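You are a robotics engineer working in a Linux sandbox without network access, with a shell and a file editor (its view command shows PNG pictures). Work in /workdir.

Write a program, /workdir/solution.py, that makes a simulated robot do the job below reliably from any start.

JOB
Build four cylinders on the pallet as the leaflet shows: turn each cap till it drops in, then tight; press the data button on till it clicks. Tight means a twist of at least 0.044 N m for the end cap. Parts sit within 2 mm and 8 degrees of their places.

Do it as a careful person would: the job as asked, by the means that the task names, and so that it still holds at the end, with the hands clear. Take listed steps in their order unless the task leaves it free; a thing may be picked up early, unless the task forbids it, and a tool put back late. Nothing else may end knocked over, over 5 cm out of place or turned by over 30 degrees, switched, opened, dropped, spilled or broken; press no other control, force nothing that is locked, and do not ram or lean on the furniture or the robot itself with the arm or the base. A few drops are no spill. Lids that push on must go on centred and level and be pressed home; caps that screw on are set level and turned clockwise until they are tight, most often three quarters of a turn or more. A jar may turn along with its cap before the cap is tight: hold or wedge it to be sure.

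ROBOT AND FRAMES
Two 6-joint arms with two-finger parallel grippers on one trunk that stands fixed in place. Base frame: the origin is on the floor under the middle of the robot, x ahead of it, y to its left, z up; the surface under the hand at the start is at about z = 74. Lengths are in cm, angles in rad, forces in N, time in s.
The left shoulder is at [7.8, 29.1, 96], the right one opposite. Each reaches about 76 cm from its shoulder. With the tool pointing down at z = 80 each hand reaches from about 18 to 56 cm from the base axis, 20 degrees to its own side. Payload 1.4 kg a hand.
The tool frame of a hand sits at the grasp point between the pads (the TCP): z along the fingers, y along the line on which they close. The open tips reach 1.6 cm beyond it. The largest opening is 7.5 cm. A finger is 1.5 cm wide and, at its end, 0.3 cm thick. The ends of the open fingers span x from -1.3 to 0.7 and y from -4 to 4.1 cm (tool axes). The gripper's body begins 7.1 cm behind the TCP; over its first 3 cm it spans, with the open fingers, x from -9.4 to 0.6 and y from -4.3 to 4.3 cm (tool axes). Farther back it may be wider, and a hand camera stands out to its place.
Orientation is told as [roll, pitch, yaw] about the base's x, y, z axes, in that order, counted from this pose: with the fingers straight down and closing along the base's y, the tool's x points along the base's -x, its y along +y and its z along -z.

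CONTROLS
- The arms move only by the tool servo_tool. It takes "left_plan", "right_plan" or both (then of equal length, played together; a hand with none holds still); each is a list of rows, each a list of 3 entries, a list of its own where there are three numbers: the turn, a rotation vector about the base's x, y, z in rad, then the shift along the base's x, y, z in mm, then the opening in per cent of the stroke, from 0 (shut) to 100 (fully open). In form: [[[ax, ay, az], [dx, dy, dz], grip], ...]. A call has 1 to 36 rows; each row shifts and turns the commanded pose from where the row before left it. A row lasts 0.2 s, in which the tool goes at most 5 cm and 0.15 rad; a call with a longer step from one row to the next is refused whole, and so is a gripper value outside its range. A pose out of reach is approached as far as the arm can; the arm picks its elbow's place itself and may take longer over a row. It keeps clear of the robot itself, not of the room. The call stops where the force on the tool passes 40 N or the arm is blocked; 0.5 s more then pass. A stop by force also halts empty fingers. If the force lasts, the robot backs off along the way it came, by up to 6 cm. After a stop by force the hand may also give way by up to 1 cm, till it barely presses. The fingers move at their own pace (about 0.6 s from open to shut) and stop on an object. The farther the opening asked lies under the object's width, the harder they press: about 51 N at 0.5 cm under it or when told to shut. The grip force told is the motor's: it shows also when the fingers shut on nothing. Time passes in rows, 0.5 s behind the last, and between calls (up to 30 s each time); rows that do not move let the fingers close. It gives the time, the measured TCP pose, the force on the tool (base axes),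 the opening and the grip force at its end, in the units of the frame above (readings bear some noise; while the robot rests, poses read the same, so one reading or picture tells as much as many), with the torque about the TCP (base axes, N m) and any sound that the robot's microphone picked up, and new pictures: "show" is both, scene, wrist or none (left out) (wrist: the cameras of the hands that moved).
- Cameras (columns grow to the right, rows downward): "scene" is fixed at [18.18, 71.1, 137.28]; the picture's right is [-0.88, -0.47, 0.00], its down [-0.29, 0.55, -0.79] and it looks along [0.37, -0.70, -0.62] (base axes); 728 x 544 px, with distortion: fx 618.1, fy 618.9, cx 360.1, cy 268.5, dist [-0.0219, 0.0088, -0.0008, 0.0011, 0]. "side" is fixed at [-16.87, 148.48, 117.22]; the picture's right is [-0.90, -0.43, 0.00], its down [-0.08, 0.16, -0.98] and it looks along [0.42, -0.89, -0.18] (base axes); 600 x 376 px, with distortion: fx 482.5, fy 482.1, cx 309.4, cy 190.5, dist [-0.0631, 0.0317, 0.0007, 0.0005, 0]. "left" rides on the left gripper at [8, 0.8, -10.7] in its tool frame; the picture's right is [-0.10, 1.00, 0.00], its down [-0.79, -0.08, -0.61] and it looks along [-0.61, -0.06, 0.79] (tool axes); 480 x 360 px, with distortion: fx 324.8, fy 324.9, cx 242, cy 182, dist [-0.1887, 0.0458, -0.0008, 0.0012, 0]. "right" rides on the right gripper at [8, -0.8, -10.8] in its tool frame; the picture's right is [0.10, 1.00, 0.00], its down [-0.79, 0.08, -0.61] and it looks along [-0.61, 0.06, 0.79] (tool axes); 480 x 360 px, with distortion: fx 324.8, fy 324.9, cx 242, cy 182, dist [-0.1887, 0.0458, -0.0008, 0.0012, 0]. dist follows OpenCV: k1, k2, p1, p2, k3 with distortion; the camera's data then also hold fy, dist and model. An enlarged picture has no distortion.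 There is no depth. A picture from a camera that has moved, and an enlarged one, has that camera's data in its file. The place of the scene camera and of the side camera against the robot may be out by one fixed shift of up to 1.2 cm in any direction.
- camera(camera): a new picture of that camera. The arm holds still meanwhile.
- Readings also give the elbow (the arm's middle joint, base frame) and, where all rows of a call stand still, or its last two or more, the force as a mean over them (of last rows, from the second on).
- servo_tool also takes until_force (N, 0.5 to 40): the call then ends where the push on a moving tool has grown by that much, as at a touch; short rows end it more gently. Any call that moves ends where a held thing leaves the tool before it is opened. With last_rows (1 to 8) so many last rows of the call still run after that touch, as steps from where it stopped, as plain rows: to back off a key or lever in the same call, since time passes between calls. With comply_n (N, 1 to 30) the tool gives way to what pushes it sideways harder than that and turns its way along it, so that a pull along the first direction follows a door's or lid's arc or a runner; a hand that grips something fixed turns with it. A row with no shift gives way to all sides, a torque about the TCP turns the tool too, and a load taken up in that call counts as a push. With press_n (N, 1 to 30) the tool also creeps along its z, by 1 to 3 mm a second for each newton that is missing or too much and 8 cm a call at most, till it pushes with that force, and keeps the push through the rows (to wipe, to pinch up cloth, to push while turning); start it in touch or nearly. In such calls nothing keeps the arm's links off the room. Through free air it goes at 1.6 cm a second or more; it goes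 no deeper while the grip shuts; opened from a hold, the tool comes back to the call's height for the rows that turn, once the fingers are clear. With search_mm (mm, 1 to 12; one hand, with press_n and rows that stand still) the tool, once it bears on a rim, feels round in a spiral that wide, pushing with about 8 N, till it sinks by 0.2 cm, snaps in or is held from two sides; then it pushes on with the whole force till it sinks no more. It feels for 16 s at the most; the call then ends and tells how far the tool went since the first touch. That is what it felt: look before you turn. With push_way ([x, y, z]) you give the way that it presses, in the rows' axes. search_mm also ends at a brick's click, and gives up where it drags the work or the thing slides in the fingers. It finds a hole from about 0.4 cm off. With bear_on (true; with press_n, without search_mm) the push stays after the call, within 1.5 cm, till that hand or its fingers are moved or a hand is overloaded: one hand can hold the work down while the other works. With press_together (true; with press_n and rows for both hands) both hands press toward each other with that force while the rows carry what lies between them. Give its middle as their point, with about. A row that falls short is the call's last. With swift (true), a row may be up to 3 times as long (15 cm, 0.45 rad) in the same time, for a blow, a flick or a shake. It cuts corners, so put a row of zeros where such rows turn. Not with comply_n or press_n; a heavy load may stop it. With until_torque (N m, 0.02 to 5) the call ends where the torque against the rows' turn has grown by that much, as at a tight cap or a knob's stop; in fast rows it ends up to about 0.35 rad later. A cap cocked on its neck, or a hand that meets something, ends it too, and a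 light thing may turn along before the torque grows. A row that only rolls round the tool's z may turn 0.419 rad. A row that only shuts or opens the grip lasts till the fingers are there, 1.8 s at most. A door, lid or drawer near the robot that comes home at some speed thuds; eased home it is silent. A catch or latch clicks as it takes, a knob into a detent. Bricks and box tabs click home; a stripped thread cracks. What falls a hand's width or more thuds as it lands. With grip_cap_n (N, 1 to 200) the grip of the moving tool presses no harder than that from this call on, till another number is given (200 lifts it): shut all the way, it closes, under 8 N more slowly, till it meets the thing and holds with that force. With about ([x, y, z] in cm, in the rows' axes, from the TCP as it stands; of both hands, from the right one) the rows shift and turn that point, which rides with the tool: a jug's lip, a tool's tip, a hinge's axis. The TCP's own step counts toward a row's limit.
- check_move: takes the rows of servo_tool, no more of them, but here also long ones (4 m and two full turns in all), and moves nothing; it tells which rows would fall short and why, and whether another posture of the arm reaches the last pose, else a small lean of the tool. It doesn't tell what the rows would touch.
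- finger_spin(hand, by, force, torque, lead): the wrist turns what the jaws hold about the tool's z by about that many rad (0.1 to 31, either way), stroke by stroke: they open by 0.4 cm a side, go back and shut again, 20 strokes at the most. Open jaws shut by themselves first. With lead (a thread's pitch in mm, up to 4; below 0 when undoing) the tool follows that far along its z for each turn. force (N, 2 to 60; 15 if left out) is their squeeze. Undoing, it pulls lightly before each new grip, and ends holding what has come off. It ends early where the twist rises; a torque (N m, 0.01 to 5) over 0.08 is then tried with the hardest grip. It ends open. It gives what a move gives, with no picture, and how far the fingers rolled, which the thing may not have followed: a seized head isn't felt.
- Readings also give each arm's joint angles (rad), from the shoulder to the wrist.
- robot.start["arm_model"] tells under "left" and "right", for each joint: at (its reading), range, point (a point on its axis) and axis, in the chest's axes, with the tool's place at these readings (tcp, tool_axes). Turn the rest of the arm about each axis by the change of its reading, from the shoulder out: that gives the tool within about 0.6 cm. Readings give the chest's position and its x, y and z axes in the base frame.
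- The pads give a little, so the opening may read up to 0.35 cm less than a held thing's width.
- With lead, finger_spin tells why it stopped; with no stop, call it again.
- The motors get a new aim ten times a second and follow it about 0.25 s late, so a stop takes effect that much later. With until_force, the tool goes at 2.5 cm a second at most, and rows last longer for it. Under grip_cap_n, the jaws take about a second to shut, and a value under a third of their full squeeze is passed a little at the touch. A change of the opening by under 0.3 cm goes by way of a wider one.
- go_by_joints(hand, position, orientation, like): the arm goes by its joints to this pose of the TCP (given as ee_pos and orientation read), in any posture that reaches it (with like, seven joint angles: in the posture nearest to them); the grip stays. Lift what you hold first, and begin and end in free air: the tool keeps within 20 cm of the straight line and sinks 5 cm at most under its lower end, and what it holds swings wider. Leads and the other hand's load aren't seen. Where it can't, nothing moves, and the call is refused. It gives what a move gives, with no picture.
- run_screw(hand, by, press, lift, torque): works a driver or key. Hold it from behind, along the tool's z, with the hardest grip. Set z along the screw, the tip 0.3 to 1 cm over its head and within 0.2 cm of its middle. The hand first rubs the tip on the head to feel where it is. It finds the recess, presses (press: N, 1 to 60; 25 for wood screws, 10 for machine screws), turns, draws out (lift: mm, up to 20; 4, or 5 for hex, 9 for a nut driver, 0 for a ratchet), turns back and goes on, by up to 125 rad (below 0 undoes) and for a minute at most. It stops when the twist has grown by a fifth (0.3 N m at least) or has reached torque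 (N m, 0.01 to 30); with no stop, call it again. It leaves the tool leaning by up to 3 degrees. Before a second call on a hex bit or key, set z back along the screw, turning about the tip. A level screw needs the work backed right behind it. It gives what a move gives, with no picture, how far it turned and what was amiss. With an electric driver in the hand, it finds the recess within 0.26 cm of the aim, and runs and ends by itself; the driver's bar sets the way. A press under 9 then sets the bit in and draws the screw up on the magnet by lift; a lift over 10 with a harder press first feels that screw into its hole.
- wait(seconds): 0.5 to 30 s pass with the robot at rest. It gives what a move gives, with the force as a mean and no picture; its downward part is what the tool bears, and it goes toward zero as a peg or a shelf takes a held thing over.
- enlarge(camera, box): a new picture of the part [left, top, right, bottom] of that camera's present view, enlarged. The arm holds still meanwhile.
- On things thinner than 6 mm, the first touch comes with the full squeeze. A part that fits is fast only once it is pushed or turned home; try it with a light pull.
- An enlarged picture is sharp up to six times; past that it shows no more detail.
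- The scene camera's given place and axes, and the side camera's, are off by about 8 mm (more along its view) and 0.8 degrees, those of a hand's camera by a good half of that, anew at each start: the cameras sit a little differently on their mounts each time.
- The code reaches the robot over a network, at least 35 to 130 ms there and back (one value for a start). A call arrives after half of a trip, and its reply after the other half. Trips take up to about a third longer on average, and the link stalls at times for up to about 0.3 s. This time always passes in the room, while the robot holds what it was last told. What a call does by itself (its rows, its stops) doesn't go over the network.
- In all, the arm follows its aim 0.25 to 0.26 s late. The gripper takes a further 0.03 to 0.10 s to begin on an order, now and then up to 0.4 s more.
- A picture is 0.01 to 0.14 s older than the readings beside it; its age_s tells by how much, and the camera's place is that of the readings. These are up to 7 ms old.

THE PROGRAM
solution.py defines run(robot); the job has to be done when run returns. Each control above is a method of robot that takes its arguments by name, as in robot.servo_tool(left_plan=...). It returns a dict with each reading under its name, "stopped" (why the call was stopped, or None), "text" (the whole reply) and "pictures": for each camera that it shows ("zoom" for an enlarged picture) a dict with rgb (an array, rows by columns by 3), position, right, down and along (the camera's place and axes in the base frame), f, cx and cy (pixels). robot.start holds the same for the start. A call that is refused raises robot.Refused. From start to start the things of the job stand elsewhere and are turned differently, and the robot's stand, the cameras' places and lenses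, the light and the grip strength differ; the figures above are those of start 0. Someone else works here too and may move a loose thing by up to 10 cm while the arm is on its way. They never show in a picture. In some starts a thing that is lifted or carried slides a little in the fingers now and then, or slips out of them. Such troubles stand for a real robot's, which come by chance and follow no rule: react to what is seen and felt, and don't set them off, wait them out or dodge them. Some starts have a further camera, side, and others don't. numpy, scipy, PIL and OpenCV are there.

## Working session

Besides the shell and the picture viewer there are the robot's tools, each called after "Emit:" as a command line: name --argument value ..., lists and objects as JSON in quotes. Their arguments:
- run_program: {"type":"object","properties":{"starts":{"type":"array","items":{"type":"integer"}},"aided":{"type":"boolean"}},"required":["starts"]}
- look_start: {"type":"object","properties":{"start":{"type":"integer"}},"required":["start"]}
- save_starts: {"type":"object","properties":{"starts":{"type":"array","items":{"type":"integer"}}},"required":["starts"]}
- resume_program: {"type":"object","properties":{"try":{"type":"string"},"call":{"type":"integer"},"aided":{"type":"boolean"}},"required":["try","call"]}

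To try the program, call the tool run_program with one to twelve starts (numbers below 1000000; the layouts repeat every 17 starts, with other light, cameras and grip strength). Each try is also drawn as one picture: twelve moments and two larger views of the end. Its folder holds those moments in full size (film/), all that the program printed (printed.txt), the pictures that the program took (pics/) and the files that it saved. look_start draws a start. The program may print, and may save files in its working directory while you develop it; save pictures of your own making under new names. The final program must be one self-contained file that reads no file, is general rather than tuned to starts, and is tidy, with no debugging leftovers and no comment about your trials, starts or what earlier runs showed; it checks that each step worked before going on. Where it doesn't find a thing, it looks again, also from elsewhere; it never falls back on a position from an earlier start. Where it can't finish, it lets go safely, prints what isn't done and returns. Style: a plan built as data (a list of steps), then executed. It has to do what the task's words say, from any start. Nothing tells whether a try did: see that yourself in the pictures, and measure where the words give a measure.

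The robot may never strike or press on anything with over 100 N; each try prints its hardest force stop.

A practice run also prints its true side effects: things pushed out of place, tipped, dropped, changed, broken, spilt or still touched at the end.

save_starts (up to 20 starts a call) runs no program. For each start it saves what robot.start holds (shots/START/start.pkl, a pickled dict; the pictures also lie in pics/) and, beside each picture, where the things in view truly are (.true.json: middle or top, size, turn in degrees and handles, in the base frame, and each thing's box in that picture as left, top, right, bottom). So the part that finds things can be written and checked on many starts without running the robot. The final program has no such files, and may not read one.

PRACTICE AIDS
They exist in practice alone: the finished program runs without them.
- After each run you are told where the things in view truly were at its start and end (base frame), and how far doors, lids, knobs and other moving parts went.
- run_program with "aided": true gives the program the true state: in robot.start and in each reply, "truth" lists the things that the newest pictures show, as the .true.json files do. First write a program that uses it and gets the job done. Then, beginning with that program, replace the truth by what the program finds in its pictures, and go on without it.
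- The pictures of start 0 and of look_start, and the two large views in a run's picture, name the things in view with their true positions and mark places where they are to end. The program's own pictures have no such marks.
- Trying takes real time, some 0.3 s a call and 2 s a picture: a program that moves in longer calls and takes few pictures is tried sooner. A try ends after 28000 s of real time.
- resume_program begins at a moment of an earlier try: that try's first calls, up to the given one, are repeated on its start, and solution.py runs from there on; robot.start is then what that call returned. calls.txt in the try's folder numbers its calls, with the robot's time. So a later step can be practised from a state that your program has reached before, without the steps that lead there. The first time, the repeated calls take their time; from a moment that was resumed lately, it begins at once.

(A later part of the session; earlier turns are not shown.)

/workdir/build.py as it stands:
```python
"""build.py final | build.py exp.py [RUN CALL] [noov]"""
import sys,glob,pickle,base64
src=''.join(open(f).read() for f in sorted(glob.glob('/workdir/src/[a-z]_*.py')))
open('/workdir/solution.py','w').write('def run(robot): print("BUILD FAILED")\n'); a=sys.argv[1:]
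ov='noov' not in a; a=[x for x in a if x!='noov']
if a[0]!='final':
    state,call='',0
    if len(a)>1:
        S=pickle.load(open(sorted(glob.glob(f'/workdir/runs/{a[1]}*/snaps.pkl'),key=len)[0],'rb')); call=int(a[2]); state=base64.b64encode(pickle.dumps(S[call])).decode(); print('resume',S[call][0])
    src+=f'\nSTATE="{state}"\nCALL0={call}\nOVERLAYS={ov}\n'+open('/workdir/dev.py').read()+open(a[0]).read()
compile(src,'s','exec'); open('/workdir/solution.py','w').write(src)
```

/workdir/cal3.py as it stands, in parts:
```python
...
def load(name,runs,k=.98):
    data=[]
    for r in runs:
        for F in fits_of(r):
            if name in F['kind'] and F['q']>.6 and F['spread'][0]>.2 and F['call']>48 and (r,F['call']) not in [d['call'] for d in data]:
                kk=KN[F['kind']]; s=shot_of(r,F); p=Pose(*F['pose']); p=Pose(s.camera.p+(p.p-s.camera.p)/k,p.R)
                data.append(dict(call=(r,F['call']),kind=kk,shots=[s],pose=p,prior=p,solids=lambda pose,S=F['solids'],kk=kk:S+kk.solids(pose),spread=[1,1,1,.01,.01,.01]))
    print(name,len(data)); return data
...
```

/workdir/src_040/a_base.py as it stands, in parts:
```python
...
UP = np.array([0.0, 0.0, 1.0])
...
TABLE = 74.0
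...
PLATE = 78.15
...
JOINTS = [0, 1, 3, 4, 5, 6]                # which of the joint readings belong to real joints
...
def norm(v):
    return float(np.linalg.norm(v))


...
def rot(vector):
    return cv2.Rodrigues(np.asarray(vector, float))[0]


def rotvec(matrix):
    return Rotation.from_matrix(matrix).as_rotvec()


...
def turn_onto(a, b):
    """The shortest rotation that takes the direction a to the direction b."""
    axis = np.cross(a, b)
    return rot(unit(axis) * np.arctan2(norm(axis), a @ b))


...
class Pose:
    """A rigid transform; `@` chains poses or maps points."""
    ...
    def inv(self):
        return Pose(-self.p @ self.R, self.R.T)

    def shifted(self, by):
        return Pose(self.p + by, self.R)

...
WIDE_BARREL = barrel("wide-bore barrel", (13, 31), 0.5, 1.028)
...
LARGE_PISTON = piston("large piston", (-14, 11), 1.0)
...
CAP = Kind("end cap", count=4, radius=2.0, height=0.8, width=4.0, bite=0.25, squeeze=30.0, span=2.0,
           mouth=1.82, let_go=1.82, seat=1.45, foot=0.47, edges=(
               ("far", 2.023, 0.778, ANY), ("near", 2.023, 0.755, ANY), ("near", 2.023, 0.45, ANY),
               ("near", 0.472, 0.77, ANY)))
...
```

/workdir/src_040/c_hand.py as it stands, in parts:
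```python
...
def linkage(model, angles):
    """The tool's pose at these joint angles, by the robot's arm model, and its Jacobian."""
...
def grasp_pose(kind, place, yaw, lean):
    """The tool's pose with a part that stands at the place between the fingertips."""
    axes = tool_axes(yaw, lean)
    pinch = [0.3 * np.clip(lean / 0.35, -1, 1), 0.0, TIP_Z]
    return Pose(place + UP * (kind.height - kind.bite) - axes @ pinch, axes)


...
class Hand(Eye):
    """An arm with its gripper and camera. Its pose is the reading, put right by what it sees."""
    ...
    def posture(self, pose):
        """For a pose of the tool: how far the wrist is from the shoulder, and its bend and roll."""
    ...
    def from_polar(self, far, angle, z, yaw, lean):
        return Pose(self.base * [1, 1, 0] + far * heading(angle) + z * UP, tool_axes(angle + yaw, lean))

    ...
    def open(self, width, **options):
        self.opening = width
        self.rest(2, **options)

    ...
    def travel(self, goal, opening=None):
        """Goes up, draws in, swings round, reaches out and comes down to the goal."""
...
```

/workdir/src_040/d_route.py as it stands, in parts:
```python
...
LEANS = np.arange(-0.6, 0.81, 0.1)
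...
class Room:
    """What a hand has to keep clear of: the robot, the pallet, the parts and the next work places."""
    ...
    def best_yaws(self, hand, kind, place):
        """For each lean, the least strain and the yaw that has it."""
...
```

```bash
cd /workdir && cat src/b_vision.py
```

```text
# -------------------------------------------------------------------------------------- seeing

class Shot:
    """An enlarged picture, which has no distortion, and the pose of the camera that took it."""

    def __init__(self, picture, camera):
        self.rgb = np.asarray(picture["rgb"], np.float32)
        self.camera = camera
        self.f = float(picture["f"])
        self.centre = np.array([picture["cx"], picture["cy"]], float)
        self.size = np.array(self.rgb.shape[1::-1])
        self.tones = None

    def project(self, points):
        seen = (np.asarray(points, float) - self.camera.p) @ self.camera.R
        return seen[..., :2] / np.maximum(seen[..., 2:], 1e-3) * self.f + self.centre

    def on_plane(self, pixel, z):
        """The point at height z that shows at the pixel; far away if the ray does not sink."""
        ray = self.camera.R @ np.r_[(np.asarray(pixel) - self.centre) / self.f, 1.0]
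        return self.camera.p + ray * (z - self.camera.p[2]) / min(ray[2], -1e-3)

    def scale(self, point):
        """Pixels to the cm at the point."""
        return self.f / max((point - self.camera.p) @ self.camera.axis, 1.0)

    def shows(self, pixels, margin=4.0):
        return ((pixels > margin) & (pixels < self.size - 1 - margin)).all(-1)

    def colours(self):
        """Hue (degrees, -60 to 300), saturation and value, with the colour cast taken out."""
        if self.tones is None:
            rgb = cv2.GaussianBlur(self.rgb, (0, 0), 0.7)
            few = rgb[::4, ::4].reshape(-1, 3)
            grey = few[(np.ptp(few, axis=1) < 0.16 * few.max(1)) & (few.max(1) > 90)]
            if len(grey) > 200:
                cast = np.median(grey, 0)
                rgb = rgb * np.clip(cast.mean() / cast, 0.94, 1.06).astype(np.float32)
            hue, saturation, value = cv2.split(cv2.cvtColor(rgb, cv2.COLOR_RGB2HSV))
            self.tones = (hue + 60) % 360 - 60, saturation, value
        return self.tones

    def wire(self, point):
        """A picture in which brass wire near the point stands out as ridges."""
        hue, saturation, _ = self.colours()
        brass = 100 * np.exp(-((hue - 40) / 12) ** 4) * np.clip(saturation / 0.45, 0, 1) ** 2
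        thick = max(0.028 * self.scale(point), 0.7)
        return cv2.GaussianBlur(brass, (0, 0), thick) - cv2.GaussianBlur(brass, (0, 0), 2.5 * thick)

    def from_above(self, xs, ys, z):
        """The picture laid flat on a level plane: rows along x, columns along y."""
        grid = np.stack(np.broadcast_arrays(xs[:, None], ys[None, :], z), -1)
        pixels = self.project(grid)
        return sample(self.rgb, pixels), self.shows(pixels)


def sample(image, pixels):
    pixels = np.clip(pixels, -1e4, 1e4).astype(np.float32)
    return cv2.remap(image, pixels[..., 0], pixels[..., 1], cv2.INTER_LINEAR,
                     borderMode=cv2.BORDER_REPLICATE)


def visible_part(shot, outline, pose, solids):
    """The samples that the shot shows: their points, pixels, outward normals and cues."""
    points = pose @ outline[:, :3]
    pixels = shot.project(points)
    along = unit(shot.project(points + 0.01 * outline[:, 3:6] @ pose.R.T) - pixels)
    normals = along[:, ::-1] * [1, -1]
    outward = shot.project(points + 0.01 * outline[:, 6:9] @ pose.R.T) - pixels
    normals *= np.where((outward * normals).sum(1) < 0, -1, 1)[:, None]
    keep = shot.shows(pixels) & ~hidden(points, shot.camera.p, solids)
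    return points[keep], pixels[keep], normals[keep], outline[keep, 9:]


def edge_strength(gradient, cues):
    """How well colour gradients [sample, place, rgb] match the samples' cues."""
    return np.where(cues.any(1)[:, None], (gradient * cues[:, None]).sum(2),
                    0.8 * np.linalg.norm(gradient, axis=2))


def nearest_edges(image, pixels, normals, cues, reach):
    """How far along each normal the best edge (in a grey picture: ridge) lies; NaN for none."""
    steps = np.arange(-np.ceil(reach) - 3, np.ceil(reach) + 3.1, 0.5)
    across = pixels[:, None] + steps[None, :, None] * normals[:, None]
    along = (normals[:, ::-1] * [1, -1])[:, None]
    profile = sum(sample(image, across + k * along) for k in (-1.5, 0.0, 1.5)) / 3
    if image.ndim == 2:
        strength = gaussian_filter1d(profile, 1.5, axis=1)
    else:
        strength = edge_strength(2 * gaussian_filter1d(profile, 2.0, axis=1, order=1), cues)
    before, here, after = strength[:, :-2], strength[:, 1:-1], strength[:, 2:]
    steps = steps[1:-1]
    peak = (here >= before) & (here > after) & (here > 1.6) & (np.abs(steps) <= reach)
    score = np.where(peak, np.sqrt(np.abs(here)) * np.exp(-1.5 * (steps / reach) ** 2), 0.0)
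    best = np.arange(len(pixels)), score.argmax(1)
    bend = np.minimum(before[best] - 2 * here[best] + after[best], -1e-6)
    found = steps[best[1]] + 0.25 * (before[best] - after[best]) / bend
    return np.where(score[best] > 0, found, np.nan)


@dataclass
class Match:
    """A fitted pose; `quality` is the share of the visible outline that lies on edges."""
    pose: Pose
    quality: float = 0.0
    samples: int = 0

    @property
    def weight(self):
        return (self.quality - 0.45) * self.samples

    def good(self, least=0.55):
        return self.quality >= least and self.samples >= 18


def fit(views, start, prior, spread, reach):
    """Pulls outlines onto the edges in pictures.

    A view is (shot, image, outline_for(eye), solids_for(pose)). The pose is kept near the prior
    by `spread`: three lengths and three angles in the thing's own axes. `reach` is in cm.
    """
    pose, weight = start, np.asarray(spread, float) ** -2
    for share in (1.0, 1.0, 0.6, 0.4, 0.25, 0.0, 0.0, None):
        rows, misses, reaches = [], [], []
        for shot, image, outline_for, solids_for in views:
            points, pixels, normals, cues = visible_part(
                shot, outline_for(pose.inv() @ shot.camera.p), pose, solids_for(pose))
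            if len(points) < 8:
                continue
            span = max(2.5, max((share or 0.0) * reach, 0.04) * shot.scale(pose.p))
            motions = [np.broadcast_to(a, points.shape) for a in pose.R.T]
            motions += [np.cross(a, points - pose.p) for a in pose.R.T]
            rows.append(np.stack([((shot.project(points + 1e-3 * m) - pixels) * normals).sum(1)
                                  for m in motions], 1) * 1e3)
            misses.append(nearest_edges(image, pixels, normals, cues, span))
            reaches.append(np.full(len(points), span))
        if not rows:
            return Match(start)
        slopes, miss, span = np.vstack(rows), np.concatenate(misses), np.concatenate(reaches)
        found, miss = np.isfinite(miss), np.nan_to_num(miss)
        if share is None:
            return Match(pose, float((found & (np.abs(miss) < 0.45 * span)).mean()), len(miss))
        off = np.r_[(pose.p - prior.p) @ pose.R, rotvec(prior.R.T @ pose.R)]
        step = np.zeros(6)
        for tight in (1.0, 0.5, 0.33, 0.25):
            noise = np.maximum(tight * span, 0.7)
            trust = found / (1 + ((miss - slopes @ step) / noise) ** 2) ** 2 / noise ** 2
            trust *= min(1.0, 120 / len(miss))
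            step = np.linalg.solve(slopes.T @ (slopes * trust[:, None]) + np.diag(weight),
                                   slopes.T @ (trust * miss) - weight * off)
        pose = pose @ Pose(step[:3], rot(step[3:]))


def best_shift(shot, image, outline, pose, solids, radius, plane):
    """Slides the outline in the plane of two axes; returns its best score and the pose that has it."""
    points, _, normals, cues = visible_part(shot, outline, pose, solids)
    if len(points) < 8:
        return 0.0, pose
    scale = shot.scale(pose.p)
    pace = max(1.0, 0.035 * scale, radius * scale / 22)
    steps = np.arange(-np.ceil(radius * scale / pace), np.ceil(radius * scale / pace) + 1) * pace / scale
    shifts = np.stack(np.meshgrid(steps, steps), -1).reshape(-1, 2) @ plane.T
    places = shot.project(points[:, None] + shifts[None])
    if image.ndim == 2:
        strength = sample(image, places)
    else:
        soft = cv2.GaussianBlur(image, (0, 0), 0.6 * pace)
        aside = pace * normals[:, None]
        strength = edge_strength(sample(soft, places + aside) - sample(soft, places - aside), cues)
    score = (strength / (np.abs(strength) + 14.0)).mean(0)
    score -= 0.03 * (shifts ** 2).sum(1) / steps[-1] ** 2
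    return float(score.max()), pose.shifted(shifts[score.argmax()])


def fit_part(shot, kind, guess, spread, radius, solids=()):
    """Fits a part that lies within `radius` of the guess, as the shot sees it."""
    coil = kind is SPRING and unit(shot.camera.p - guess.p) @ guess.axis < 0.92    # from above it is a tube
    image, outline_for = (shot.wire(guess.p), lambda eye: coil_outline()) if coil else (shot.rgb, kind.outline)
    outline = outline_for(guess.inv() @ shot.camera.p)
    starts = [best_shift(shot, image, outline, guess @ Pose(R=rot(UP * spin)),
                         kind.solids(guess) + list(solids), radius, shot.camera.R[:, :2])
              for spin in np.arange(12 if coil else 1) * PI / 6]
    view = shot, image, outline_for, lambda pose: kind.solids(pose) + list(solids)
    matches = [fit([view], start, Pose(guess.p, start.R), spread, 0.1 if coil else 0.14)
               for _, start in sorted(starts, key=lambda s: -s[0])[:3]]
    return max(matches, key=lambda match: match.quality)


def fit_pallet(shots, filled, guess, spread, reach, solids=()):
    views = [(shot, shot.rgb, lambda eye: pallet_outline(filled, eye),
              lambda pose: pallet_solids(pose, filled) + list(solids)) for shot in shots]
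    return fit(views, guess, guess, spread, reach)


def settle_pallet(shot, filled, guess, solids):
    """Fits the pallet from a rough guess."""
    for reach in (0.6, 0.45, 0.3):
        match = fit_pallet([shot], filled, guess, [1, 1, 1.5, 0.06, 0.06, 0.06], reach, solids)
        guess = match.pose
    return match


def pallet_near(shot, filled, guess, radius, solids):
    """The best match of the pallet within the radius and 7 degrees of the guess, however much is hidden."""
    outline = pallet_outline(filled, guess.inv() @ shot.camera.p)
    poses = [guess @ Pose(R=rot(UP * yaw)) for yaw in np.linspace(-0.12, 0.12, 9)]
    starts = [best_shift(shot, shot.rgb, outline, pose, pallet_solids(pose, filled) + solids, radius, pose.R[:, :2])
              for pose in poses]
    best = Match(guess)
    for _, start in sorted(starts, key=lambda start: -start[0])[:4]:
        if not best.good(0.8):
            best = max(best, settle_pallet(shot, filled, start, solids), key=lambda match: match.quality)
    return best


def ring_scores(shot, xs, ys, z, radius, cue):
    """For each point of a level plane, how much of a circle about it is an edge (0 to 1).

    The cue is 1 where the outside is the lighter, -1 where it is the darker, 0 for any change.
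    """
    pace = xs[1] - xs[0]
    flat, shown = shot.from_above(xs, ys, z)
    flat = cv2.GaussianBlur(flat, (0, 0), 0.9)
    slope = cv2.Sobel(flat, -1, 0, 1) + 1j * cv2.Sobel(flat, -1, 1, 0)
    slope = slope.mean(2) if cue else (slope ** 2).mean(2)
    slope *= shown / (np.abs(slope) + (14.0 if cue else 400.0))
    offsets = np.arange(-int(radius / pace) - 3, int(radius / pace) + 4) * pace
    around = offsets[:, None] + 1j * offsets[None, :]
    band = np.exp(-((np.abs(around) - radius) / pace) ** 2)
    kernel = band / band.sum() * np.exp(1j * np.angle(around) * (1 if cue else 2)) * (cue or 1)
    return sum(cv2.filter2D(part(slope).astype(np.float32), -1, part(kernel).astype(np.float32),
                            borderType=cv2.BORDER_CONSTANT) for part in (np.real, np.imag))


def peaks(scores, apart, least, most):
    """The places of the highest local maxima."""
    top = (scores >= cv2.dilate(scores, np.ones((apart, apart)))) & (scores > least)
    places = np.argwhere(top)
    chosen = []
    for place in places[np.argsort(-scores[top])]:
        if all(np.abs(place - other).max() > apart // 2 for other in chosen):
            chosen.append(place)
        if len(chosen) == most:
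            break
    return chosen


def pallet_candidates(shot, filled, area, most=2):
    """Scores and poses within the area at which the pockets, or what is in them, match the picture."""
    pace, rim = 0.15, 60
    xs, ys = (np.arange(low - rim * pace, high + rim * pace, pace) for low, high in area)
    looks = [(PLATE, POCKET_RADIUS, 1) if not parts
             else (PLATE - POCKET_DEPTH + 2.8, 2.0, -1) if parts[-1] is CAP
             else (PLATE - POCKET_DEPTH + 2.5, 1.95, 0) for parts in filled[:PIN]]
    rings = {}
    for look in set(looks):
        scores = ring_scores(shot, xs, ys, *look)
        rings[look] = cv2.dilate(scores, np.ones((5, 5))) + 0.2 * cv2.blur(scores, (3, 3))
    best = np.full((len(xs) - 2 * rim, len(ys) - 2 * rim), -9.0, np.float32)
    yaws = np.zeros_like(best)
    for yaw in np.arange(0.0, 2 * PI, 0.04):
        total = 0.0
        for look, centre in zip(looks, POCKETS):
            i, j = (rim + (rot(UP * yaw) @ np.r_[centre, 0.0])[:2] / pace).round().astype(int)
            total = total + rings[look][i:i + best.shape[0], j:j + best.shape[1]]
        yaws[total > best] = yaw
        best = np.maximum(best, total)
    return [(best[i, j], Pose([xs[i + rim], ys[j + rim], PLATE], rot(UP * yaws[i, j])))
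            for i, j in peaks(best, 13, 0.7, most)]


def station_middle(shot, pallet):
    """The y midway between the two yellow tapes; the pallet's, if they do not show."""
    xs, ys = pallet.p[0] + np.arange(-15.0, 15.0, 0.5), pallet.p[1] + np.arange(-45.0, 45.0, 0.25)
    pixels = shot.project(np.stack(np.broadcast_arrays(xs[:, None], ys[None, :], TABLE), -1))
    hue, saturation, _ = (sample(tone, pixels) for tone in shot.colours())
    yellow = ((np.abs(hue - 56) < 12) & (saturation > 0.35) & shot.shows(pixels)).mean(0)
    yellow, apart = gaussian_filter1d(yellow, 2.0), int(2 * STATION / 0.25)
    both = yellow[:-apart] + yellow[apart:]
    return float(ys[both.argmax()] + STATION if both.max() > 0.25 else pallet.p[1])


def around(point, reach):
    return [(value - reach, value + reach) for value in point[:2]]


def cap_candidates(shot, area):
    pace = 0.1
    xs, ys = (np.arange(low - 2.5, high + 2.5, pace) for low, high in area)
    z = TABLE + CAP.height
    rims = cv2.dilate(ring_scores(shot, xs, ys, z, 1.97, -1), np.ones((3, 3)))
    holes = cv2.dilate(ring_scores(shot, xs, ys, z, 0.45, 1), np.ones((5, 5)))
    return [np.array([xs[i], ys[j], TABLE]) for i, j in peaks(np.minimum(rims, holes), 25, 0.33, 8)]


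def candidates(shot, kind, area=WORK_AREA):
    """Places on the table within the area where the picture suggests a part of this kind."""
    if kind is CAP:
        return cap_candidates(shot, area)
    hue, saturation, value = shot.colours()
    mask = ((hue > kind.hue[0]) & (hue < kind.hue[1]) & (saturation > kind.pallor)
            & (value * saturation > 14)).astype(np.uint8)
    middle = TABLE + 0.45 * kind.height
    scale = shot.scale(shot.on_plane(shot.size * [0.5, 0.3], middle))
    gap = int((0.6 if kind is SPRING else 0.25) * scale) * 2 + 1
    mask = cv2.morphologyEx(mask, cv2.MORPH_CLOSE, cv2.getStructuringElement(cv2.MORPH_ELLIPSE, (gap, gap)))
    if kind in (BUTTON, SPRING):       # their colour is near that of the tape on the table
        depth = cv2.distanceTransform(mask, cv2.DIST_L2, 5)
        spots = [(place[::-1], depth[tuple(place)] ** 2 * PI)
                 for place in peaks(depth, int(kind.radius * scale) * 2 + 1, 0.3 * kind.radius * scale, 30)]
    else:
        _, _, stats, centres = cv2.connectedComponentsWithStats(mask)
        spots = zip(centres[1:], stats[1:, cv2.CC_STAT_AREA])
    places = []
    for pixel, size in spots:
        point = shot.on_plane(pixel, middle)
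        share = size / (PI * (kind.radius * shot.scale(point)) ** 2)
        if ((0.5 if kind is BUTTON else 0.3) < share < 2.8
                and all(low < value < high for value, (low, high) in zip(point, area))):
            places.append(np.r_[point[:2], TABLE])
    return places


def has_its_colour(shot, kind, pose):
    """Whether the part's top, where it is fitted, has the colour of its kind."""
    if kind is SPRING:
        points = coil_outline()[:, :3]
    else:
        radius, z = {CAP: (1.2, 0.8), BUTTON: (0.85, 1.33), WIDE_BARREL: (1.87, 2.5),
                     NARROW_BARREL: (1.87, 2.5)}.get(kind, (0.7 * kind.radius, 0.42))
        points = circle(radius, z, 24)
    pixels = shot.project(pose @ points)[None]
    hue, saturation, value = (sample(tone, pixels)[0] for tone in shot.colours())
    if kind is CAP:
        around = sample(shot.colours()[2], shot.project(pose @ circle(2.9, 0.0, 24))[None])
        return bool(np.median(saturation) < 0.2 and np.median(value) > np.percentile(around, 40))
    return bool(((hue > kind.hue[0] - 3) & (hue < kind.hue[1] + 3)
                 & (saturation > 0.8 * kind.pallor)).mean() > 0.45)


def told_pose(picture):
    """The pose of a picture's camera, as the robot tells it."""
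    u, _, v = np.linalg.svd(np.array([picture[axis] for axis in ("right", "down", "along")]).T)
    return Pose(picture["position"], u @ v)


class Eye:
    """A camera that takes enlarged pictures. Its pose is put right by level things that it sees."""

    def __init__(self, robot, name):
        picture = robot.start["pictures"][name]
        self.robot, self.name = robot, name
        self.camera = told_pose(picture)
        self.f = float(picture["f"])
        self.centre = np.array([picture["cx"], picture["cy"]], float)
        self.bulge = np.array(picture.get("dist", np.zeros(2)))[:2]
        self.size = np.array(np.shape(picture["rgb"])[1::-1], float)

    def call(self, control, **arguments):
        try:
            return control(**arguments)
        except self.robot.Refused as refusal:
            raise Trouble(f"the robot refused a call: {refusal}") from refusal

    def enlarge(self, middle, width):
        half = self.size / 2 * np.clip(width / self.size[0], 1 / 6, 1.0)
        middle = np.clip(middle, half, self.size - half)
        box = [int(round(value)) for value in np.r_[middle - half, middle + half]]
        picture = self.call(self.robot.enlarge, camera=self.name, box=box)["pictures"]["zoom"]
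        return Shot(picture, self.viewpoint(picture))

    def viewpoint(self, picture):
        return self.camera

    def pixel(self, point):
        seen = self.camera.inv() @ point
        flat = seen[:2] / max(seen[2], 1.0)
        square = min(flat @ flat, 1.5)
        return self.centre + self.f * flat * (1 + self.bulge[0] * square + self.bulge[1] * square ** 2)

    def look(self, *balls):
        """The whole view, or the part of it that holds these (middle, radius) balls."""
        if not balls:
            return self.enlarge(self.size / 2, self.size[0])
        corners = np.array([self.pixel(middle) + side * radius * self.f / norm(middle - self.camera.p)
                            for middle, radius in balls for side in (1, -1)])
        return self.enlarge((corners.min(0) + corners.max(0)) / 2,
                            (np.ptp(corners, axis=0) / self.size).max() * self.size[0])

    def solids(self):
        """What of the robot itself hides the view."""
        return []

    def level(self, seen, z):
        """Takes note that a thing seen at this pose stands upright at z; returns its true pose."""
        turn = turn_onto(seen.axis, UP)
        change = Pose().turned(turn, seen.p).shifted(UP * (z - seen.p[2]))
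        self.camera = change @ self.camera
        return change @ seen

    def grounded(self, point):
        """Where the line of sight through the point meets the table."""
        ray = point - self.camera.p
        return self.camera.p + ray * (TABLE - self.camera.p[2]) / ray[2]

    def find_pallet(self, shot, filled, area, facing):
        """The best match of the pallet within the area, turned by halves so as to face that way."""
        best, askew = Match(Pose()), copy.copy(shot)
        for tilts in ([UP * 0.0], circle(0.07, 0.0, 6)):   # the camera may be tilted against its reading
            guesses = []
            for tilt in tilts:
                change = Pose().turned(rot(tilt), shot.camera.p)
                askew.camera = change @ shot.camera
                guesses += [(score, change.inv() @ pose) for score, pose in pallet_candidates(askew, filled, area)]
            for _, guess in sorted(guesses, key=lambda guess: -guess[0])[:4]:
                if guess.R[:, 0] @ facing < 0:
                    guess = guess @ Pose(R=rot(UP * PI))
                close = self.look((guess.p, 10.0)) if shot.scale(guess.p) < 12 else shot
                match = settle_pallet(close, filled, guess, self.solids())
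                if match.samples > 80 and match.quality > best.quality:
                    best = match
                if best.good(0.7):
                    return best
        return best

    def examine(self, shot, kind, place, slack):
        """The match of a part that stands about at this place on the table, or None."""
        if shot.scale(place) < 24 / kind.radius or not shot.shows(shot.project(place), 2.5 * shot.scale(place)):
            shot = self.look(kind.ball(place, 0.7))
        spread = [slack, slack, slack, 0.04, 0.04, 1.0]
        match = fit_part(shot, kind, Pose(place), spread, 0.6, self.solids())
        for nearer in (0.0, 1.2, -1.2):
            if match.good(0.33) and not match.good(0.78):
                guess = match.pose.shifted(nearer * unit(shot.camera.p - match.pose.p))
                match = max(match, fit_part(shot, kind, guess, spread, 0.3, self.solids()), key=lambda m: m.quality)
        upright = match.pose.tilt < 0.15 and abs(match.pose.p[2] - TABLE) < 3.2 * slack
        return match if match.good(0.68) and upright and has_its_colour(shot, kind, match.pose) else None
```

```bash
cd /workdir && grep -n "fingers did not get round" runs/040_start19*/log.txt runs/040_start28*/log.txt | head -5; f=$(ls runs/040_start19*/log.txt); n=$(grep -n "fingers did not get round" $f | head -1 | cut -d: -f1); sed -n "$((n-12)),${n}p" $f | cut -c1-200; echo; f=$(ls runs/040_start25*/log.txt); n=$(grep -n "out of reach" $f | head -1 | cut -d: -f1); sed -n "$((n-1)),$((n+40))p" $f | grep -v "fit \|level\|grip " | cut -c1-330 | head -14; python3 - <<'E'
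import pickle,numpy as np
S=pickle.load(open('shots/0/start.pkl','rb'))
for k,v in S['arm_model']['left'].items(): print(k,np.round(v,2).tolist())
print(S['arm_model']['right']['axis'])
E
python3 an15.py | cut -c1-20,95-
```

```text
runs/040_start19/log.txt:1773:[797 851s] TROUBLE the fingers did not get round the barrel
runs/040_start28/log.txt:3318:[1323 1404s] TROUBLE the fingers did not get round the barrel
[791 842s]   level r q [0.325,1.208,0.0,0.623,0.785,0.965,-0.756] skew [2.48,0.77,-0.5] sag 0.32 P
[792 843s]     r 5 d [-0.3,-0.23,-3.45] w [-0.0,0.03,-0.0] -> [60.69,-4.42,79.93] F [-5.6,-1.9,0.4] T [0.0,-0.02,-0.02] g 6.24 0.0  
[792 843s] grasp err [-0.11,-0.21,-0.18]
[793 845s]     r 7 d [0.11,0.21,0.38] w [0.0,0.0,-0.0] -> [60.95,-4.24,80.67] F [-1.6,0.6,1.1] T [-0.05,0.03,0.01] g 6.24 0.0  
[793 845s] grasp err [0.15,-0.03,0.56]
[794 846s]     r 2 d [0.0,0.0,-0.56] w [0.0,0.0,0.0] -> [60.88,-4.41,79.71] F [7.7,2.0,0.1] T [-0.05,0.09,-0.09] g 6.24 0.1  
[794 846s] grasp err [0.08,-0.2,-0.4]
[795 848s]     r 8 d [-0.08,0.2,0.6] w [0.0,-0.0,0.0] -> [60.89,-4.03,80.74] F [-0.4,-0.4,1.6] T [-0.01,0.02,0.02] g 6.24 0.1  
[795 848s] grasp err [0.09,0.18,0.63]
[796 849s]     r 2 d [0.0,0.0,-0.6] w [0.0,0.0,0.0] -> [60.71,-4.11,79.75] F [-2.1,-0.5,0.0] T [0.01,0.05,-0.02] g 6.24 0.0  
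[796 849s] grasp err [-0.09,0.1,-0.36]
[797 851s]     r 7 d [0.09,-0.1,0.56] w [0.0,-0.01,-0.0] -> [61.0,-4.04,80.58] F [-0.3,0.5,1.0] T [0.01,0.02,0.06] g 6.24 0.1  
[797 851s] TROUBLE the fingers did not get round the barrel

[793 807s]     r 13 d [-0.52,0.99,-2.42] w [-0.28,0.32,0.0] -> [36.34,-8.83,86.01] F [2.7,1.3,0.9] T [-0.02,0.04,-0.01] g 1.46 16.3  right hand out of reach, approached as far as the arm can: row 5 (row 5: joint 4 at its end (1 is at the shoulder); short by 0.3 cm and 0.052 rad)
[795 807s] hover spring [0.74,-0.29,3.8] [7.19,4.19] [0.0,0.0,0.0]
[796 809s]     r 11 d [-0.97,0.16,-3.37] w [0.07,-0.13,-0.0] -> [36.1,-8.91,86.04] F [1.2,0.9,0.7] T [0.0,0.03,0.04] g 1.46 16.0  right hand out of reach, approached as far as the arm can: row 2 (row 2: joint 4 at its end (1 is at the shoulder); short by 0.7 cm and 0.0 rad)
[798 809s] hover spring [0.25,-0.62,3.04] [5.03,2.96] [0.0,0.0,0.0]
[799 811s]     r 9 d [-0.48,0.48,-2.58] w [0.05,-0.09,-0.0] -> [35.9,-8.98,86.61] F [0.2,0.7,0.0] T [0.02,-0.01,-0.02] g 1.46 16.4  right hand out of reach, approached as far as the arm can: row 2 (row 2: joint 4 at its end (1 is at the shoulder); short by 0.7 cm and 0.0 rad)
[801 811s] hover spring [0.04,-0.67,3.73] [5.5,2.39] [0.0,0.0,0.0]
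[802 813s]     r 10 d [-0.29,0.57,-3.27] w [0.04,-0.1,-0.0] -> [35.77,-9.12,87.12] F [1.2,1.0,-1.1] T [0.04,0.02,-0.02] g 1.46 16.2  right hand out of reach, approached as far as the arm can: row 2 (row 2: joint 4 at its end (1 is at the shoulder); short by 0.7 cm and 0.0 rad)
at [0.48, 0.18, 0.0, 1.52, 1.43, 1.56, 0.49]
range [[-2.58, 3.02], [-1.54, 2.06], [0.0, 0.0], [0.03, 3.05], [-1.54, 1.54], [0.03, 3.11], [-2.06, 2.06]]
point [[6.0, 30.0, -4.09], [7.77, 29.07, 0.0], [7.77, 29.07, 0.0], [12.01, 26.83, 25.96], [34.2, 15.14, 28.68], [37.73, 13.28, 21.3], [34.24, 15.09, 17.75]]
axis [[0.0, 0.0, -1.0], [0.47, 0.88, 0.0], [0.0, 0.0, 0.0], [0.47, 0.88, 0.0], [0.47, 0.88, 0.0], [0.88, -0.47, 0.01], [-0.0, 0.01, 1.0]]
start17 l 98 rms [1.   1.89 -0.1   0.17] 0.1 res deg [0.36 0.29] z 0.12
start17 r 4 rms [0.6 -1.81 -0.    0.35] -0.0 res deg [0.22 0.22] z 0.12
start19 l 6 rms [0.9 -2.78  7.37  1.12] -0.1 res deg [0.21 0.14] z 0.22
start19 r 37 rms [1.   1.73  0.13  0.04] 0.0 res deg [0.4  0.41] z 0.29
start21 l 20 rms [0.1  0.89 -7.88 -0.22] -0.0 res deg [0.17 0.16] z 0.09
start21 r 19 rms [0.1 -1.76 -7.8   1.8 ] 0.0 res deg [0.32 0.23] z 0.06
start24 l 17 rms [2.2  1.64  0.17  0.4 ] -0.0 res deg [0.27 0.57] z 0.1
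start25 l 10 rms [1.9  0.58  0.98  0.53] 0.1 res deg [0.32 0.17] z 0.15
start25 r 27 rms [2.4  2.48  0.47  0.42] -0.1 res deg [0.48 0.27] z 0.15
start26 l 13 rms [0.  -0.26  0.25  0.77] -0.0 res deg [0.21 0.27] z 0.1
start27 l 31 rms [2.1  1.61  0.37  0.72] -0.1 res deg [0.48 0.24] z 0.19
start27 r 35 rms [1.8  4.37  0.43  0.79] 0.3 res deg [0.59 0.28] z 0.21
start28 l 63 rms [1.7 -1.86 -0.12  0.47] -0.2 res deg [0.36 0.56] z 0.19
start28 r 16 rms [4.7 -1.09  0.06  0.55] 0.2 res deg [0.37 0.34] z 0.26
start29 l 28 rms [3.4  1.99 -1.5   1.37] 0.1 res deg [0.81 0.85] z 0.32
start29 r 35 rms [1.6 -3.21  1.33  0.91] -0.1 res deg [1.7  1.01] z 0.13
start31 l 71 rms [1.3  1.5  -0.45  1.17] -0.3 res deg [0.43 0.3 ] z 0.16
start32 l 19 rms [1.2  2.8   0.36  0.36] -0.0 res deg [0.21 0.14] z 0.03
start33 l 13 rms [0.3  3.82  0.38  0.8 ] 0.0 res deg [0.23 0.21] z 0.09
start33 r 54 rms [0.3 -0.26  0.22  1.04] -0.1 res deg [0.33 0.26] z 0.11Traceback (most recent call last):
  File "<stdin>", line 3, in <module>
    return _wrapfunc(a, 'round', decimals=decimals, out=out)
    return _wrapit(obj, method, *args, **kwds)
    result = getattr(arr, method)(*args, **kwds)
numpy._core._exceptions._UFuncOutputCastingError: Cannot cast ufunc 'multiply' output from dtype('float64') to dtype('bool') with casting rule 'same_kind'
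```

```bash
cd /workdir && cat > an16.py <<'E'
import re,sys
exec(open('offline.py').read())
S=pickle.load(open('shots/0/start.pkl','rb'))
np.set_printoptions(precision=2,suppress=True,linewidth=200)
# observation = true tool rotation (tilt only) and z, rebuilt from the logged skew and sag
def run(prior,mean,extra,verbose=False):
  E=[];X=[]
  for d in sorted(glob.glob('runs/040*')):
    if '29' in d: continue
    for side in ('left','right'):
      model=S['arm_model'][side]; x=np.r_[mean,0,0,0]; P=np.diag(np.r_[prior,extra]**2); last=None;n=0
      for l in open(d+'/log.txt'):
        m=re.search(r'level (\w) q \[(.*?)\] skew \[(.*?)\] sag (\S+) (\w)',l)
        if not(m and m[1]==side[0]): continue
        q=np.array(eval('['+m[2]+']'))[JOINTS]; sk=rot(np.radians(eval('['+m[3]+']'))); sag=float(m[4])
        nov=1 if last is None else min(1,np.abs(q-last).max()/0.4)
        if nov<0.2: continue
        last=q
        T,_=linkage(model,q); T2,J=linkage(model,q+x[:6]); R2=T2.R@rot(np.r_[x[6:8],0])
        up=R2@(T.R@sk).T@UP
        miss=np.r_[rotvec(turn_onto(up,UP))[:2],T.p[2]+sag-T2.p[2]-x[8]]
        H=np.array([np.r_[J[3],R2[0,:2],0],np.r_[J[4],R2[1,:2],0],np.r_[J[2],0,0,1]])
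        noise=np.array([.008,.008,.2] if m[5]=='P' else [.02,.02,.35])/np.sqrt(nov)
        K=P@H.T@np.linalg.inv(H@P@H.T+np.diag(noise**2)); x=x+K@miss; P=P-K@H@P; n+=1
        E.append([np.degrees(norm(miss[:2])),abs(miss[2]),m[5]=='P',n])
      if verbose and n>5: print(d[9:],side[0],n,np.degrees(x[:8]),round(x[8],2))
      X.append(x)
  E=np.array(E)
  for name,sel in (('first',E[:,3]==1),('2-4',(E[:,3]>1)&(E[:,3]<5)),('P',(E[:,3]>4)&(E[:,2]==1)),('T',(E[:,3]>4)&(E[:,2]==0))):
    print('  ',name,sel.sum(),'rms',np.sqrt((E[sel,:2]**2).mean(0)),'p99',np.percentile(E[sel,:2],99,axis=0))
pr=np.radians([0.5,1,1.5,3,3,3])
print('zero mean, no extra'); run(pr,np.zeros(6),np.zeros(3)+1e-6,True)
print('zero mean, extra'); run(pr,np.zeros(6),np.array([.01,.01,.2]))
print('mean'); run(np.radians([0.5,.6,.8,2.5,2.5,2.5]),np.radians([0,.7,-1.5,0,0,0]),np.zeros(3)+1e-6)
class R: start=S
h=Hand(R,'left'); rng=np.random.default_rng(0)
for _ in range(6):
    q=np.array([.4,.9,1.0,1.1,1.57,0])+rng.uniform(-1,1,6)*[.5,.3,.3,.4,.3,.8]; T,_=linkage(h.model,q); T=T.shifted(UP*96)
    s,b,r=h.posture(T); print(q,round(b-q[3],3),round(r,2))
E
python3 an16.py
```

```text
zero mean, no extra
start17 l 141 [ 0.    0.63 -0.91  3.62  0.47  1.96 -0.    0.  ] 0.0
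start17 r 8 [ 0.    0.25 -1.06  1.88 -0.15 -1.07  0.    0.  ] 0.0
start19 l 17 [ 0.    0.03 -1.35 -1.22  2.93 -2.39  0.   -0.  ] 0.0
start19 r 71 [ 0.    0.4  -1.62 -1.03  2.83  1.93 -0.    0.  ] 0.0
start21 l 29 [ 0.    0.44 -1.12  3.08  2.26  0.72 -0.   -0.  ] 0.0
start21 r 20 [ 0.    0.33 -1.31  1.67 -0.8  -1.71 -0.    0.  ] 0.0
start24 l 35 [ 0.    0.45 -1.77 -1.46 -0.82  1.52  0.    0.  ] 0.0
start25 l 20 [ 0.    0.65 -1.02  3.79  1.34  0.48  0.    0.  ] 0.0
start25 r 52 [ 0.    0.77 -2.29 -1.16  4.93  1.75  0.    0.  ] 0.0
start26 l 30 [ 0.    0.46 -1.1   0.84 -0.84 -0.57 -0.    0.  ] 0.0
start27 l 61 [ 0.    0.86 -1.97 -0.54  1.67  1.98  0.    0.  ] 0.0
start27 r 57 [ 0.    0.83 -1.43  1.49  1.81  4.11  0.    0.  ] 0.0
start28 l 120 [ 0.    0.8  -2.24  0.04  0.56 -2.03  0.    0.  ] 0.0
start28 r 26 [ 0.    1.01 -2.17 -3.78 -0.66 -0.81  0.    0.  ] 0.0
start31 l 118 [ 0.    0.59 -0.99  3.52 -0.16  0.74 -0.    0.  ] 0.0
start31 r 6 [ 0.   -0.17 -0.01  1.9   1.85 -0.32  0.    0.  ] 0.0
start32 l 27 [ 0.    0.7  -1.97 -0.65  1.13  2.52  0.    0.  ] 0.0
start33 l 22 [ 0.    0.49 -1.19  1.18  0.59  3.47  0.    0.  ] 0.0
start33 r 93 [ 0.    0.55 -1.4   2.57  1.09 -0.57 -0.    0.  ] 0.0
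   first 22 rms [2.72 0.72] p99 [5.3  1.83]
   2-4 60 rms [0.73 0.3 ] p99 [1.82 1.07]
   P 596 rms [0.62 0.15] p99 [2.06 0.72]
   T 281 rms [0.75 0.24] p99 [2.11 0.73]
zero mean, extra
   first 22 rms [2.72 0.72] p99 [5.3  1.83]
   2-4 60 rms [0.72 0.3 ] p99 [1.81 1.07]
   P 596 rms [0.55 0.15] p99 [2.07 0.72]
   T 281 rms [0.73 0.24] p99 [2.15 0.73]
mean
   first 22 rms [2.73 0.43] p99 [4.61 1.37]
   2-4 60 rms [0.74 0.22] p99 [1.81 0.75]
   P 596 rms [0.62 0.14] p99 [2.07 0.64]
   T 281 rms [0.76 0.24] p99 [2.13 0.72]
[0.54 0.76 0.72 0.71 1.76 0.66] -1.332 0.55
[ 0.51  1.04  1.03  1.45  1.76 -0.8 ] -1.331 -0.8
[0.76 0.62 1.14 0.84 1.79 0.07] -1.331 0.17
[0.2  0.85 0.72 0.8  1.67 0.24] -1.332 0.24
[0.52 0.83 1.3  1.48 1.68 0.24] -1.331 0.17
[ 0.59  0.83  0.78  1.28  1.59 -0.3 ] -1.332 -0.29
```

```bash
cd /workdir && cat > t6.py <<'E'
exec(open('offline.py').read())
S=pickle.load(open('shots/0/start.pkl','rb'))
class R: start=S
hs=[Hand(R,s) for s in ('left','right')]
room=Room(0.0,Pose([45,0,PLATE]),[[] for _ in range(5)],[],[])
for kind in (WIDE_BARREL,LARGE_PISTON,CAP):
  print(kind.name)
  for x in (17,18,19,20,22):
    row=[]
    for y in (0,5,10,15,20,25,30,35):
        p=np.array([x,y,TABLE]); b=min((s,l,yw) for h in hs for l,(s,yw) in zip(LEANS,room.best_yaws(h,kind,p)))
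        row.append('   --         ' if b[0]==np.inf else f'{b[0]:4.1f} {b[1]:4.1f} {b[2]:4.1f}')
    print(x,' | '.join(row))
import json
for s in range(17):
    T=[t for f in glob.glob(f'shots/{s}/pics/*.true.json')+glob.glob(f'shots/{s}/*.true.json') for t in (lambda j: j['things'] if isinstance(j,dict) else j)(json.load(open(f)))]
    P=np.array([t['centre'] for t in T if any(k in t['name'] for k in ('barrel','piston','spring','cap','data'))])
    if len(P): print(s,'minx',P[:,0].min(),'max r',np.minimum(np.hypot(P[:,0]-6,P[:,1]-30),np.hypot(P[:,0]-6,P[:,1]+30)).max().round(1))
E
python3 t6.py
```

```text
wide-bore barrel
17    --          |    --          |    --          |    --          |    --          |    --          |    --          |    --         
18    --          |  3.3 -0.5 -0.0 |  3.4 -0.5 -0.0 |    --          |  3.5 -0.5  0.1 |    --          |  5.8 -0.5 -0.0 |    --         
19  0.9 -0.5  0.1 |  0.7 -0.5 -0.1 |  0.5 -0.5  0.0 |  0.6 -0.5 -0.1 |  0.5 -0.5  0.1 |  0.5 -0.5 -0.1 |  3.3 -0.5 -0.0 |  5.8 -0.5 -0.1
20  0.3 -0.4  0.4 |  0.2 -0.4 -0.3 |  0.2 -0.4 -0.2 |  0.1 -0.4 -0.3 |  0.1 -0.4 -0.1 |  0.0 -0.4 -0.1 |  2.1 -0.5 -0.5 |  4.4 -0.3 -0.4
22  0.0 -0.4 -0.8 |  0.0 -0.4 -1.0 |  0.0 -0.4 -0.9 |  0.0 -0.4 -0.8 |  0.0 -0.4 -0.6 |  0.0 -0.4 -0.3 |  1.1 -0.4 -1.0 |  4.1 -0.2 -0.4
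large piston
17    --          |    --          |    --          |    --          |    --          |    --          |    --          |    --         
18  3.3 -0.6 -0.1 |  3.2 -0.5 -0.0 |  3.1 -0.6 -0.0 |  3.3 -0.6  0.1 |  3.0 -0.6  0.1 |  3.1 -0.6  0.1 |  5.0 -0.5 -0.0 |  9.4 -0.6 -0.1
19  0.6 -0.5  0.2 |  0.5 -0.5 -0.1 |  0.4 -0.5  0.0 |  0.4 -0.5 -0.1 |  0.3 -0.5 -0.2 |  0.2 -0.5 -0.1 |  1.6 -0.5 -0.3 |  6.0 -0.4 -0.1
20  0.0 -0.4  0.9 |  0.0 -0.4 -0.8 |  0.0 -0.5 -1.0 |  0.0 -0.4 -0.8 |  0.0 -0.4 -0.6 |  0.0 -0.4 -0.3 |  0.5 -0.5 -1.0 |  4.2 -0.4 -0.9
22  0.0 -0.4 -1.1 |  0.0 -0.4 -1.0 |  0.0 -0.4 -0.9 |  0.0 -0.4 -0.8 |  0.0 -0.4 -0.6 |  0.0 -0.4 -0.3 |  0.3  0.8  1.8 |  4.1 -0.4 -1.2
end cap
17    --          |    --          |    --          |    --          |    --          |    --          |    --          |    --         
18    --          |  3.3 -0.5 -0.0 |  3.4 -0.5 -0.0 |    --          |  3.5 -0.5  0.1 |    --          |  6.0 -0.5 -0.0 |    --         
19  1.2 -0.4  0.2 |  1.2 -0.4 -0.1 |  1.3 -0.4  0.0 |  1.0 -0.4 -0.1 |  0.9 -0.4 -0.2 |  1.2 -0.4 -0.1 |  4.9 -0.5 -0.3 |  6.1 -0.4 -0.1
20  0.3 -0.4  0.4 |  0.2 -0.4 -0.3 |  0.2 -0.4 -0.2 |  0.1 -0.4 -0.3 |  0.1 -0.4 -0.1 |  0.0 -0.4 -0.1 |  2.3 -0.4 -0.5 |  4.7 -0.3 -0.4
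22  0.0 -0.4 -0.8 |  0.0 -0.4 -1.0 |  0.0 -0.4 -0.9 |  0.0 -0.4 -0.8 |  0.0 -0.4 -0.6 |  0.0 -0.4 -0.3 |  1.2 -0.4 -1.0 |  4.4 -0.4 -0.9
0 minx 27.7 max r 56.3
1 minx 24.4 max r 53.3
2 minx 33.0 max r 59.1
3 minx 28.1 max r 57.1
4 minx 29.8 max r 62.5
5 minx 20.5 max r 51.7
6 minx 24.0 max r 59.0
7 minx 20.2 max r 45.5
8 minx 21.9 max r 53.7
9 minx 23.4 max r 53.6
10 minx 18.9 max r 53.9
11 minx 24.9 max r 50.3
12 minx 28.5 max r 61.1
13 minx 28.1 max r 60.4
14 minx 28.3 max r 63.6
15 minx 18.3 max r 50.4
16 minx 29.2 max r 66.0
```

View /workdir/start0/pics/000_side.png

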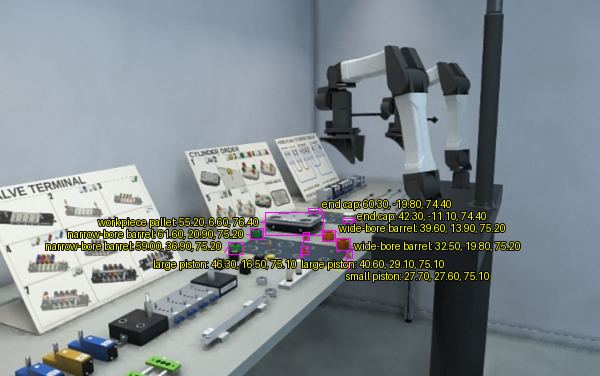

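```bash
cd /workdir && cat > x.py <<'E'
def run(robot):
    for side in ('left',):
        h=Hand(robot,side)
        h.travel(h.from_polar(28,-0.7,88,0.6,0.0))
        for y in (10,):
          for lean in (-0.4,-0.6):
            for yaw in (0.0,-0.5):
              for x in (14,15,16,17,18):
                g=grasp_pose(WIDE_BARREL,np.array([x,y,TABLE]),yaw,lean); a=g.shifted([8,0,0])
                rows=[]
                for p,q in ((h.reading,a),(a,g)):
                    rows.append([[float(v) for v in rotvec(q.R@p.R.T)],[float(v) for v in 10*(q.p-p.p)],75.0])
                r=robot.check_move(left_plan=rows)
                print(y,lean,yaw,x,r['text'][:170].replace('\n',' | '))
E
python3 build.py x.py noov
```

```text
(no output)
```

Emit:
run_program --starts '[15]' --aided true

```text
start 15: the program ran to its end; ended at 4 s after 21 calls; force stops 0; side effects: none; picture: runs/041_start15/film.png
truly, at the start (base frame, cm): workpiece pallet middle [40.3, 4.1, 76.4], turned -88.0 degrees; wide-bore barrel middle [48.8, 17.6, 75.2], turned 95.0 degrees; large piston middle [38.8, 16.5, 75.1], turned 76.0 degrees; coil spring middle [25.3, -7.9, 74.8], turned 11.0 degrees; narrow-bore barrel middle [33.8, 25.8, 75.2], turned 60.0 degrees; small piston middle [21.3, 21.1, 75.1], turned -11.0 degrees; coil spring middle [21.7, -8.7, 74.8], turned -3.0 degrees; wide-bore barrel middle [26.0, 11.9, 75.2], turned 117.0 degrees; large piston middle [41.0, 33.9, 75.1], turned 158.0 degrees; coil spring middle [46.4, -17.9, 74.8], turned 170.0 degrees; narrow-bore barrel middle [30.5, 34.3, 75.2], turned -83.0 degrees; small piston middle [18.3, 29.7, 75.1], turned -129.0 degrees; coil spring middle [31.3, -8.1, 74.8], turned 72.0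 degrees; end cap middle [28.8, -14.7, 74.4], turned 64.0 degrees; end cap middle [22.4, 3.0, 74.4], turned 17.0 degrees; end cap middle [51.1, -7.6, 74.4], turned 89.0 degrees
truly, at the end (base frame, cm): workpiece pallet middle [40.3, 4.1, 76.4], turned -88.0 degrees; wide-bore barrel middle [48.8, 17.6, 75.2], turned 95.0 degrees; large piston middle [38.8, 16.5, 75.1], turned 76.0 degrees; coil spring middle [25.3, -7.9, 74.8], turned 11.0 degrees; narrow-bore barrel middle [33.8, 25.8, 75.2], turned 60.0 degrees; small piston middle [21.3, 21.1, 75.1], turned -11.0 degrees; coil spring middle [21.7, -8.7, 74.8], turned -3.0 degrees; wide-bore barrel middle [26.0, 11.9, 75.2], turned 117.0 degrees; large piston middle [41.0, 33.9, 75.1], turned 158.0 degrees; coil spring middle [46.4, -17.9, 74.8], turned 170.0 degrees; narrow-bore barrel middle [30.5, 34.3, 75.2], turned -83.0 degrees; small piston middle [18.3, 29.7, 75.1], turned -129.0 degrees; coil spring middle [31.3, -8.1, 74.8], turned 72.0 degrees; end cap middle [28.8, -14.7, 74.4], turned 64.0 degrees; end cap middle [22.4, 3.0, 74.4], turned 17.0 degrees; end cap middle [51.1, -7.6, 74.4], turned 89.0 degrees
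posture reaches the last pose from here; it does with
10 -0.4 0.0 15 left hand would fall short: row 2 (row 2: the arm would meet the robot's body; short by 0.5 cm and 0.0 rad; no clear posture reaches the last pose from here; it does with
10 -0.4 0.0 16 every row is in reach
10 -0.4 0.0 17 every row is in reach
10 -0.4 0.0 18 every row is in reach
10 -0.4 -0.5 14 left hand would fall short: row 1, 2 (row 1: the arm would meet the other arm; short by 4.2 cm and 0.192 rad; no clear posture reaches the last pose from here)
10 -0.4 -0.5 15 left hand would fall short: row 1, 2 (row 1: the arm would meet the other arm; short by 4.1 cm and 0.192 rad; no clear posture reaches the last pose from here)
10 -0.4 -0.5 16 left hand would fall short: row 1, 2 (row 1: the arm would meet the other arm; short by 4.0 cm and 0.192 rad; no clear posture reaches the last pose from here)
10 -0.4 -0.5 17 left hand would fall short: row 1, 2 (row 1: the arm would meet the other arm; short by 4.0 cm and 0.192 rad; no clear posture reaches the last pose from here; it does wi
10 -0.4 -0.5 18 left hand would fall short: row 1, 2 (row 1: the arm would meet the other arm; short by 3.8 cm and 0.192 rad; no clear posture reaches the last pose from here; it does wi
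10 -0.6 0.0 14 left hand would fall short: row 2 (row 2: the arm would meet the robot's body; short by 0.5 cm and 0.0 rad; no clear posture reaches the last pose from here; it does with
10 -0.6 0.0 15 every row is in reach
10 -0.6 0.0 16 every row is in reach
10 -0.6 0.0 17 every row is in reach
10 -0.6 0.0 18 every row is in reach
10 -0.6 -0.5 14 left hand would fall short: row 1, 2 (row 1: the arm would meet the other arm; short by 5.9 cm and 0.332 rad; no clear posture reaches the last pose from here)
10 -0.6 -0.5 15 left hand would fall short: row 1, 2 (row 1: the arm would meet the other arm; short by 5.7 cm and 0.332 rad; no clear posture reaches the last pose from here)
10 -0.6 -0.5 16 left hand would fall short: row 1, 2 (row 1: the arm would meet the other arm; short by 5.5 cm and 0.332 rad; no clear posture reaches the last pose from here; it does wi
10 -0.6 -0.5 17 left hand would fall short: row 1, 2 (row 1: the arm would meet the other arm; short by 5.2 cm and 0.314 rad; no clear posture reaches the last pose from here; it does wi
10 -0.6 -0.5 18 left hand would fall short: row 2 (row 2: the arm would meet the other arm; short by 3.0 cm and 0.0 rad; no clear posture reaches the last pose from here; it does with th
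```

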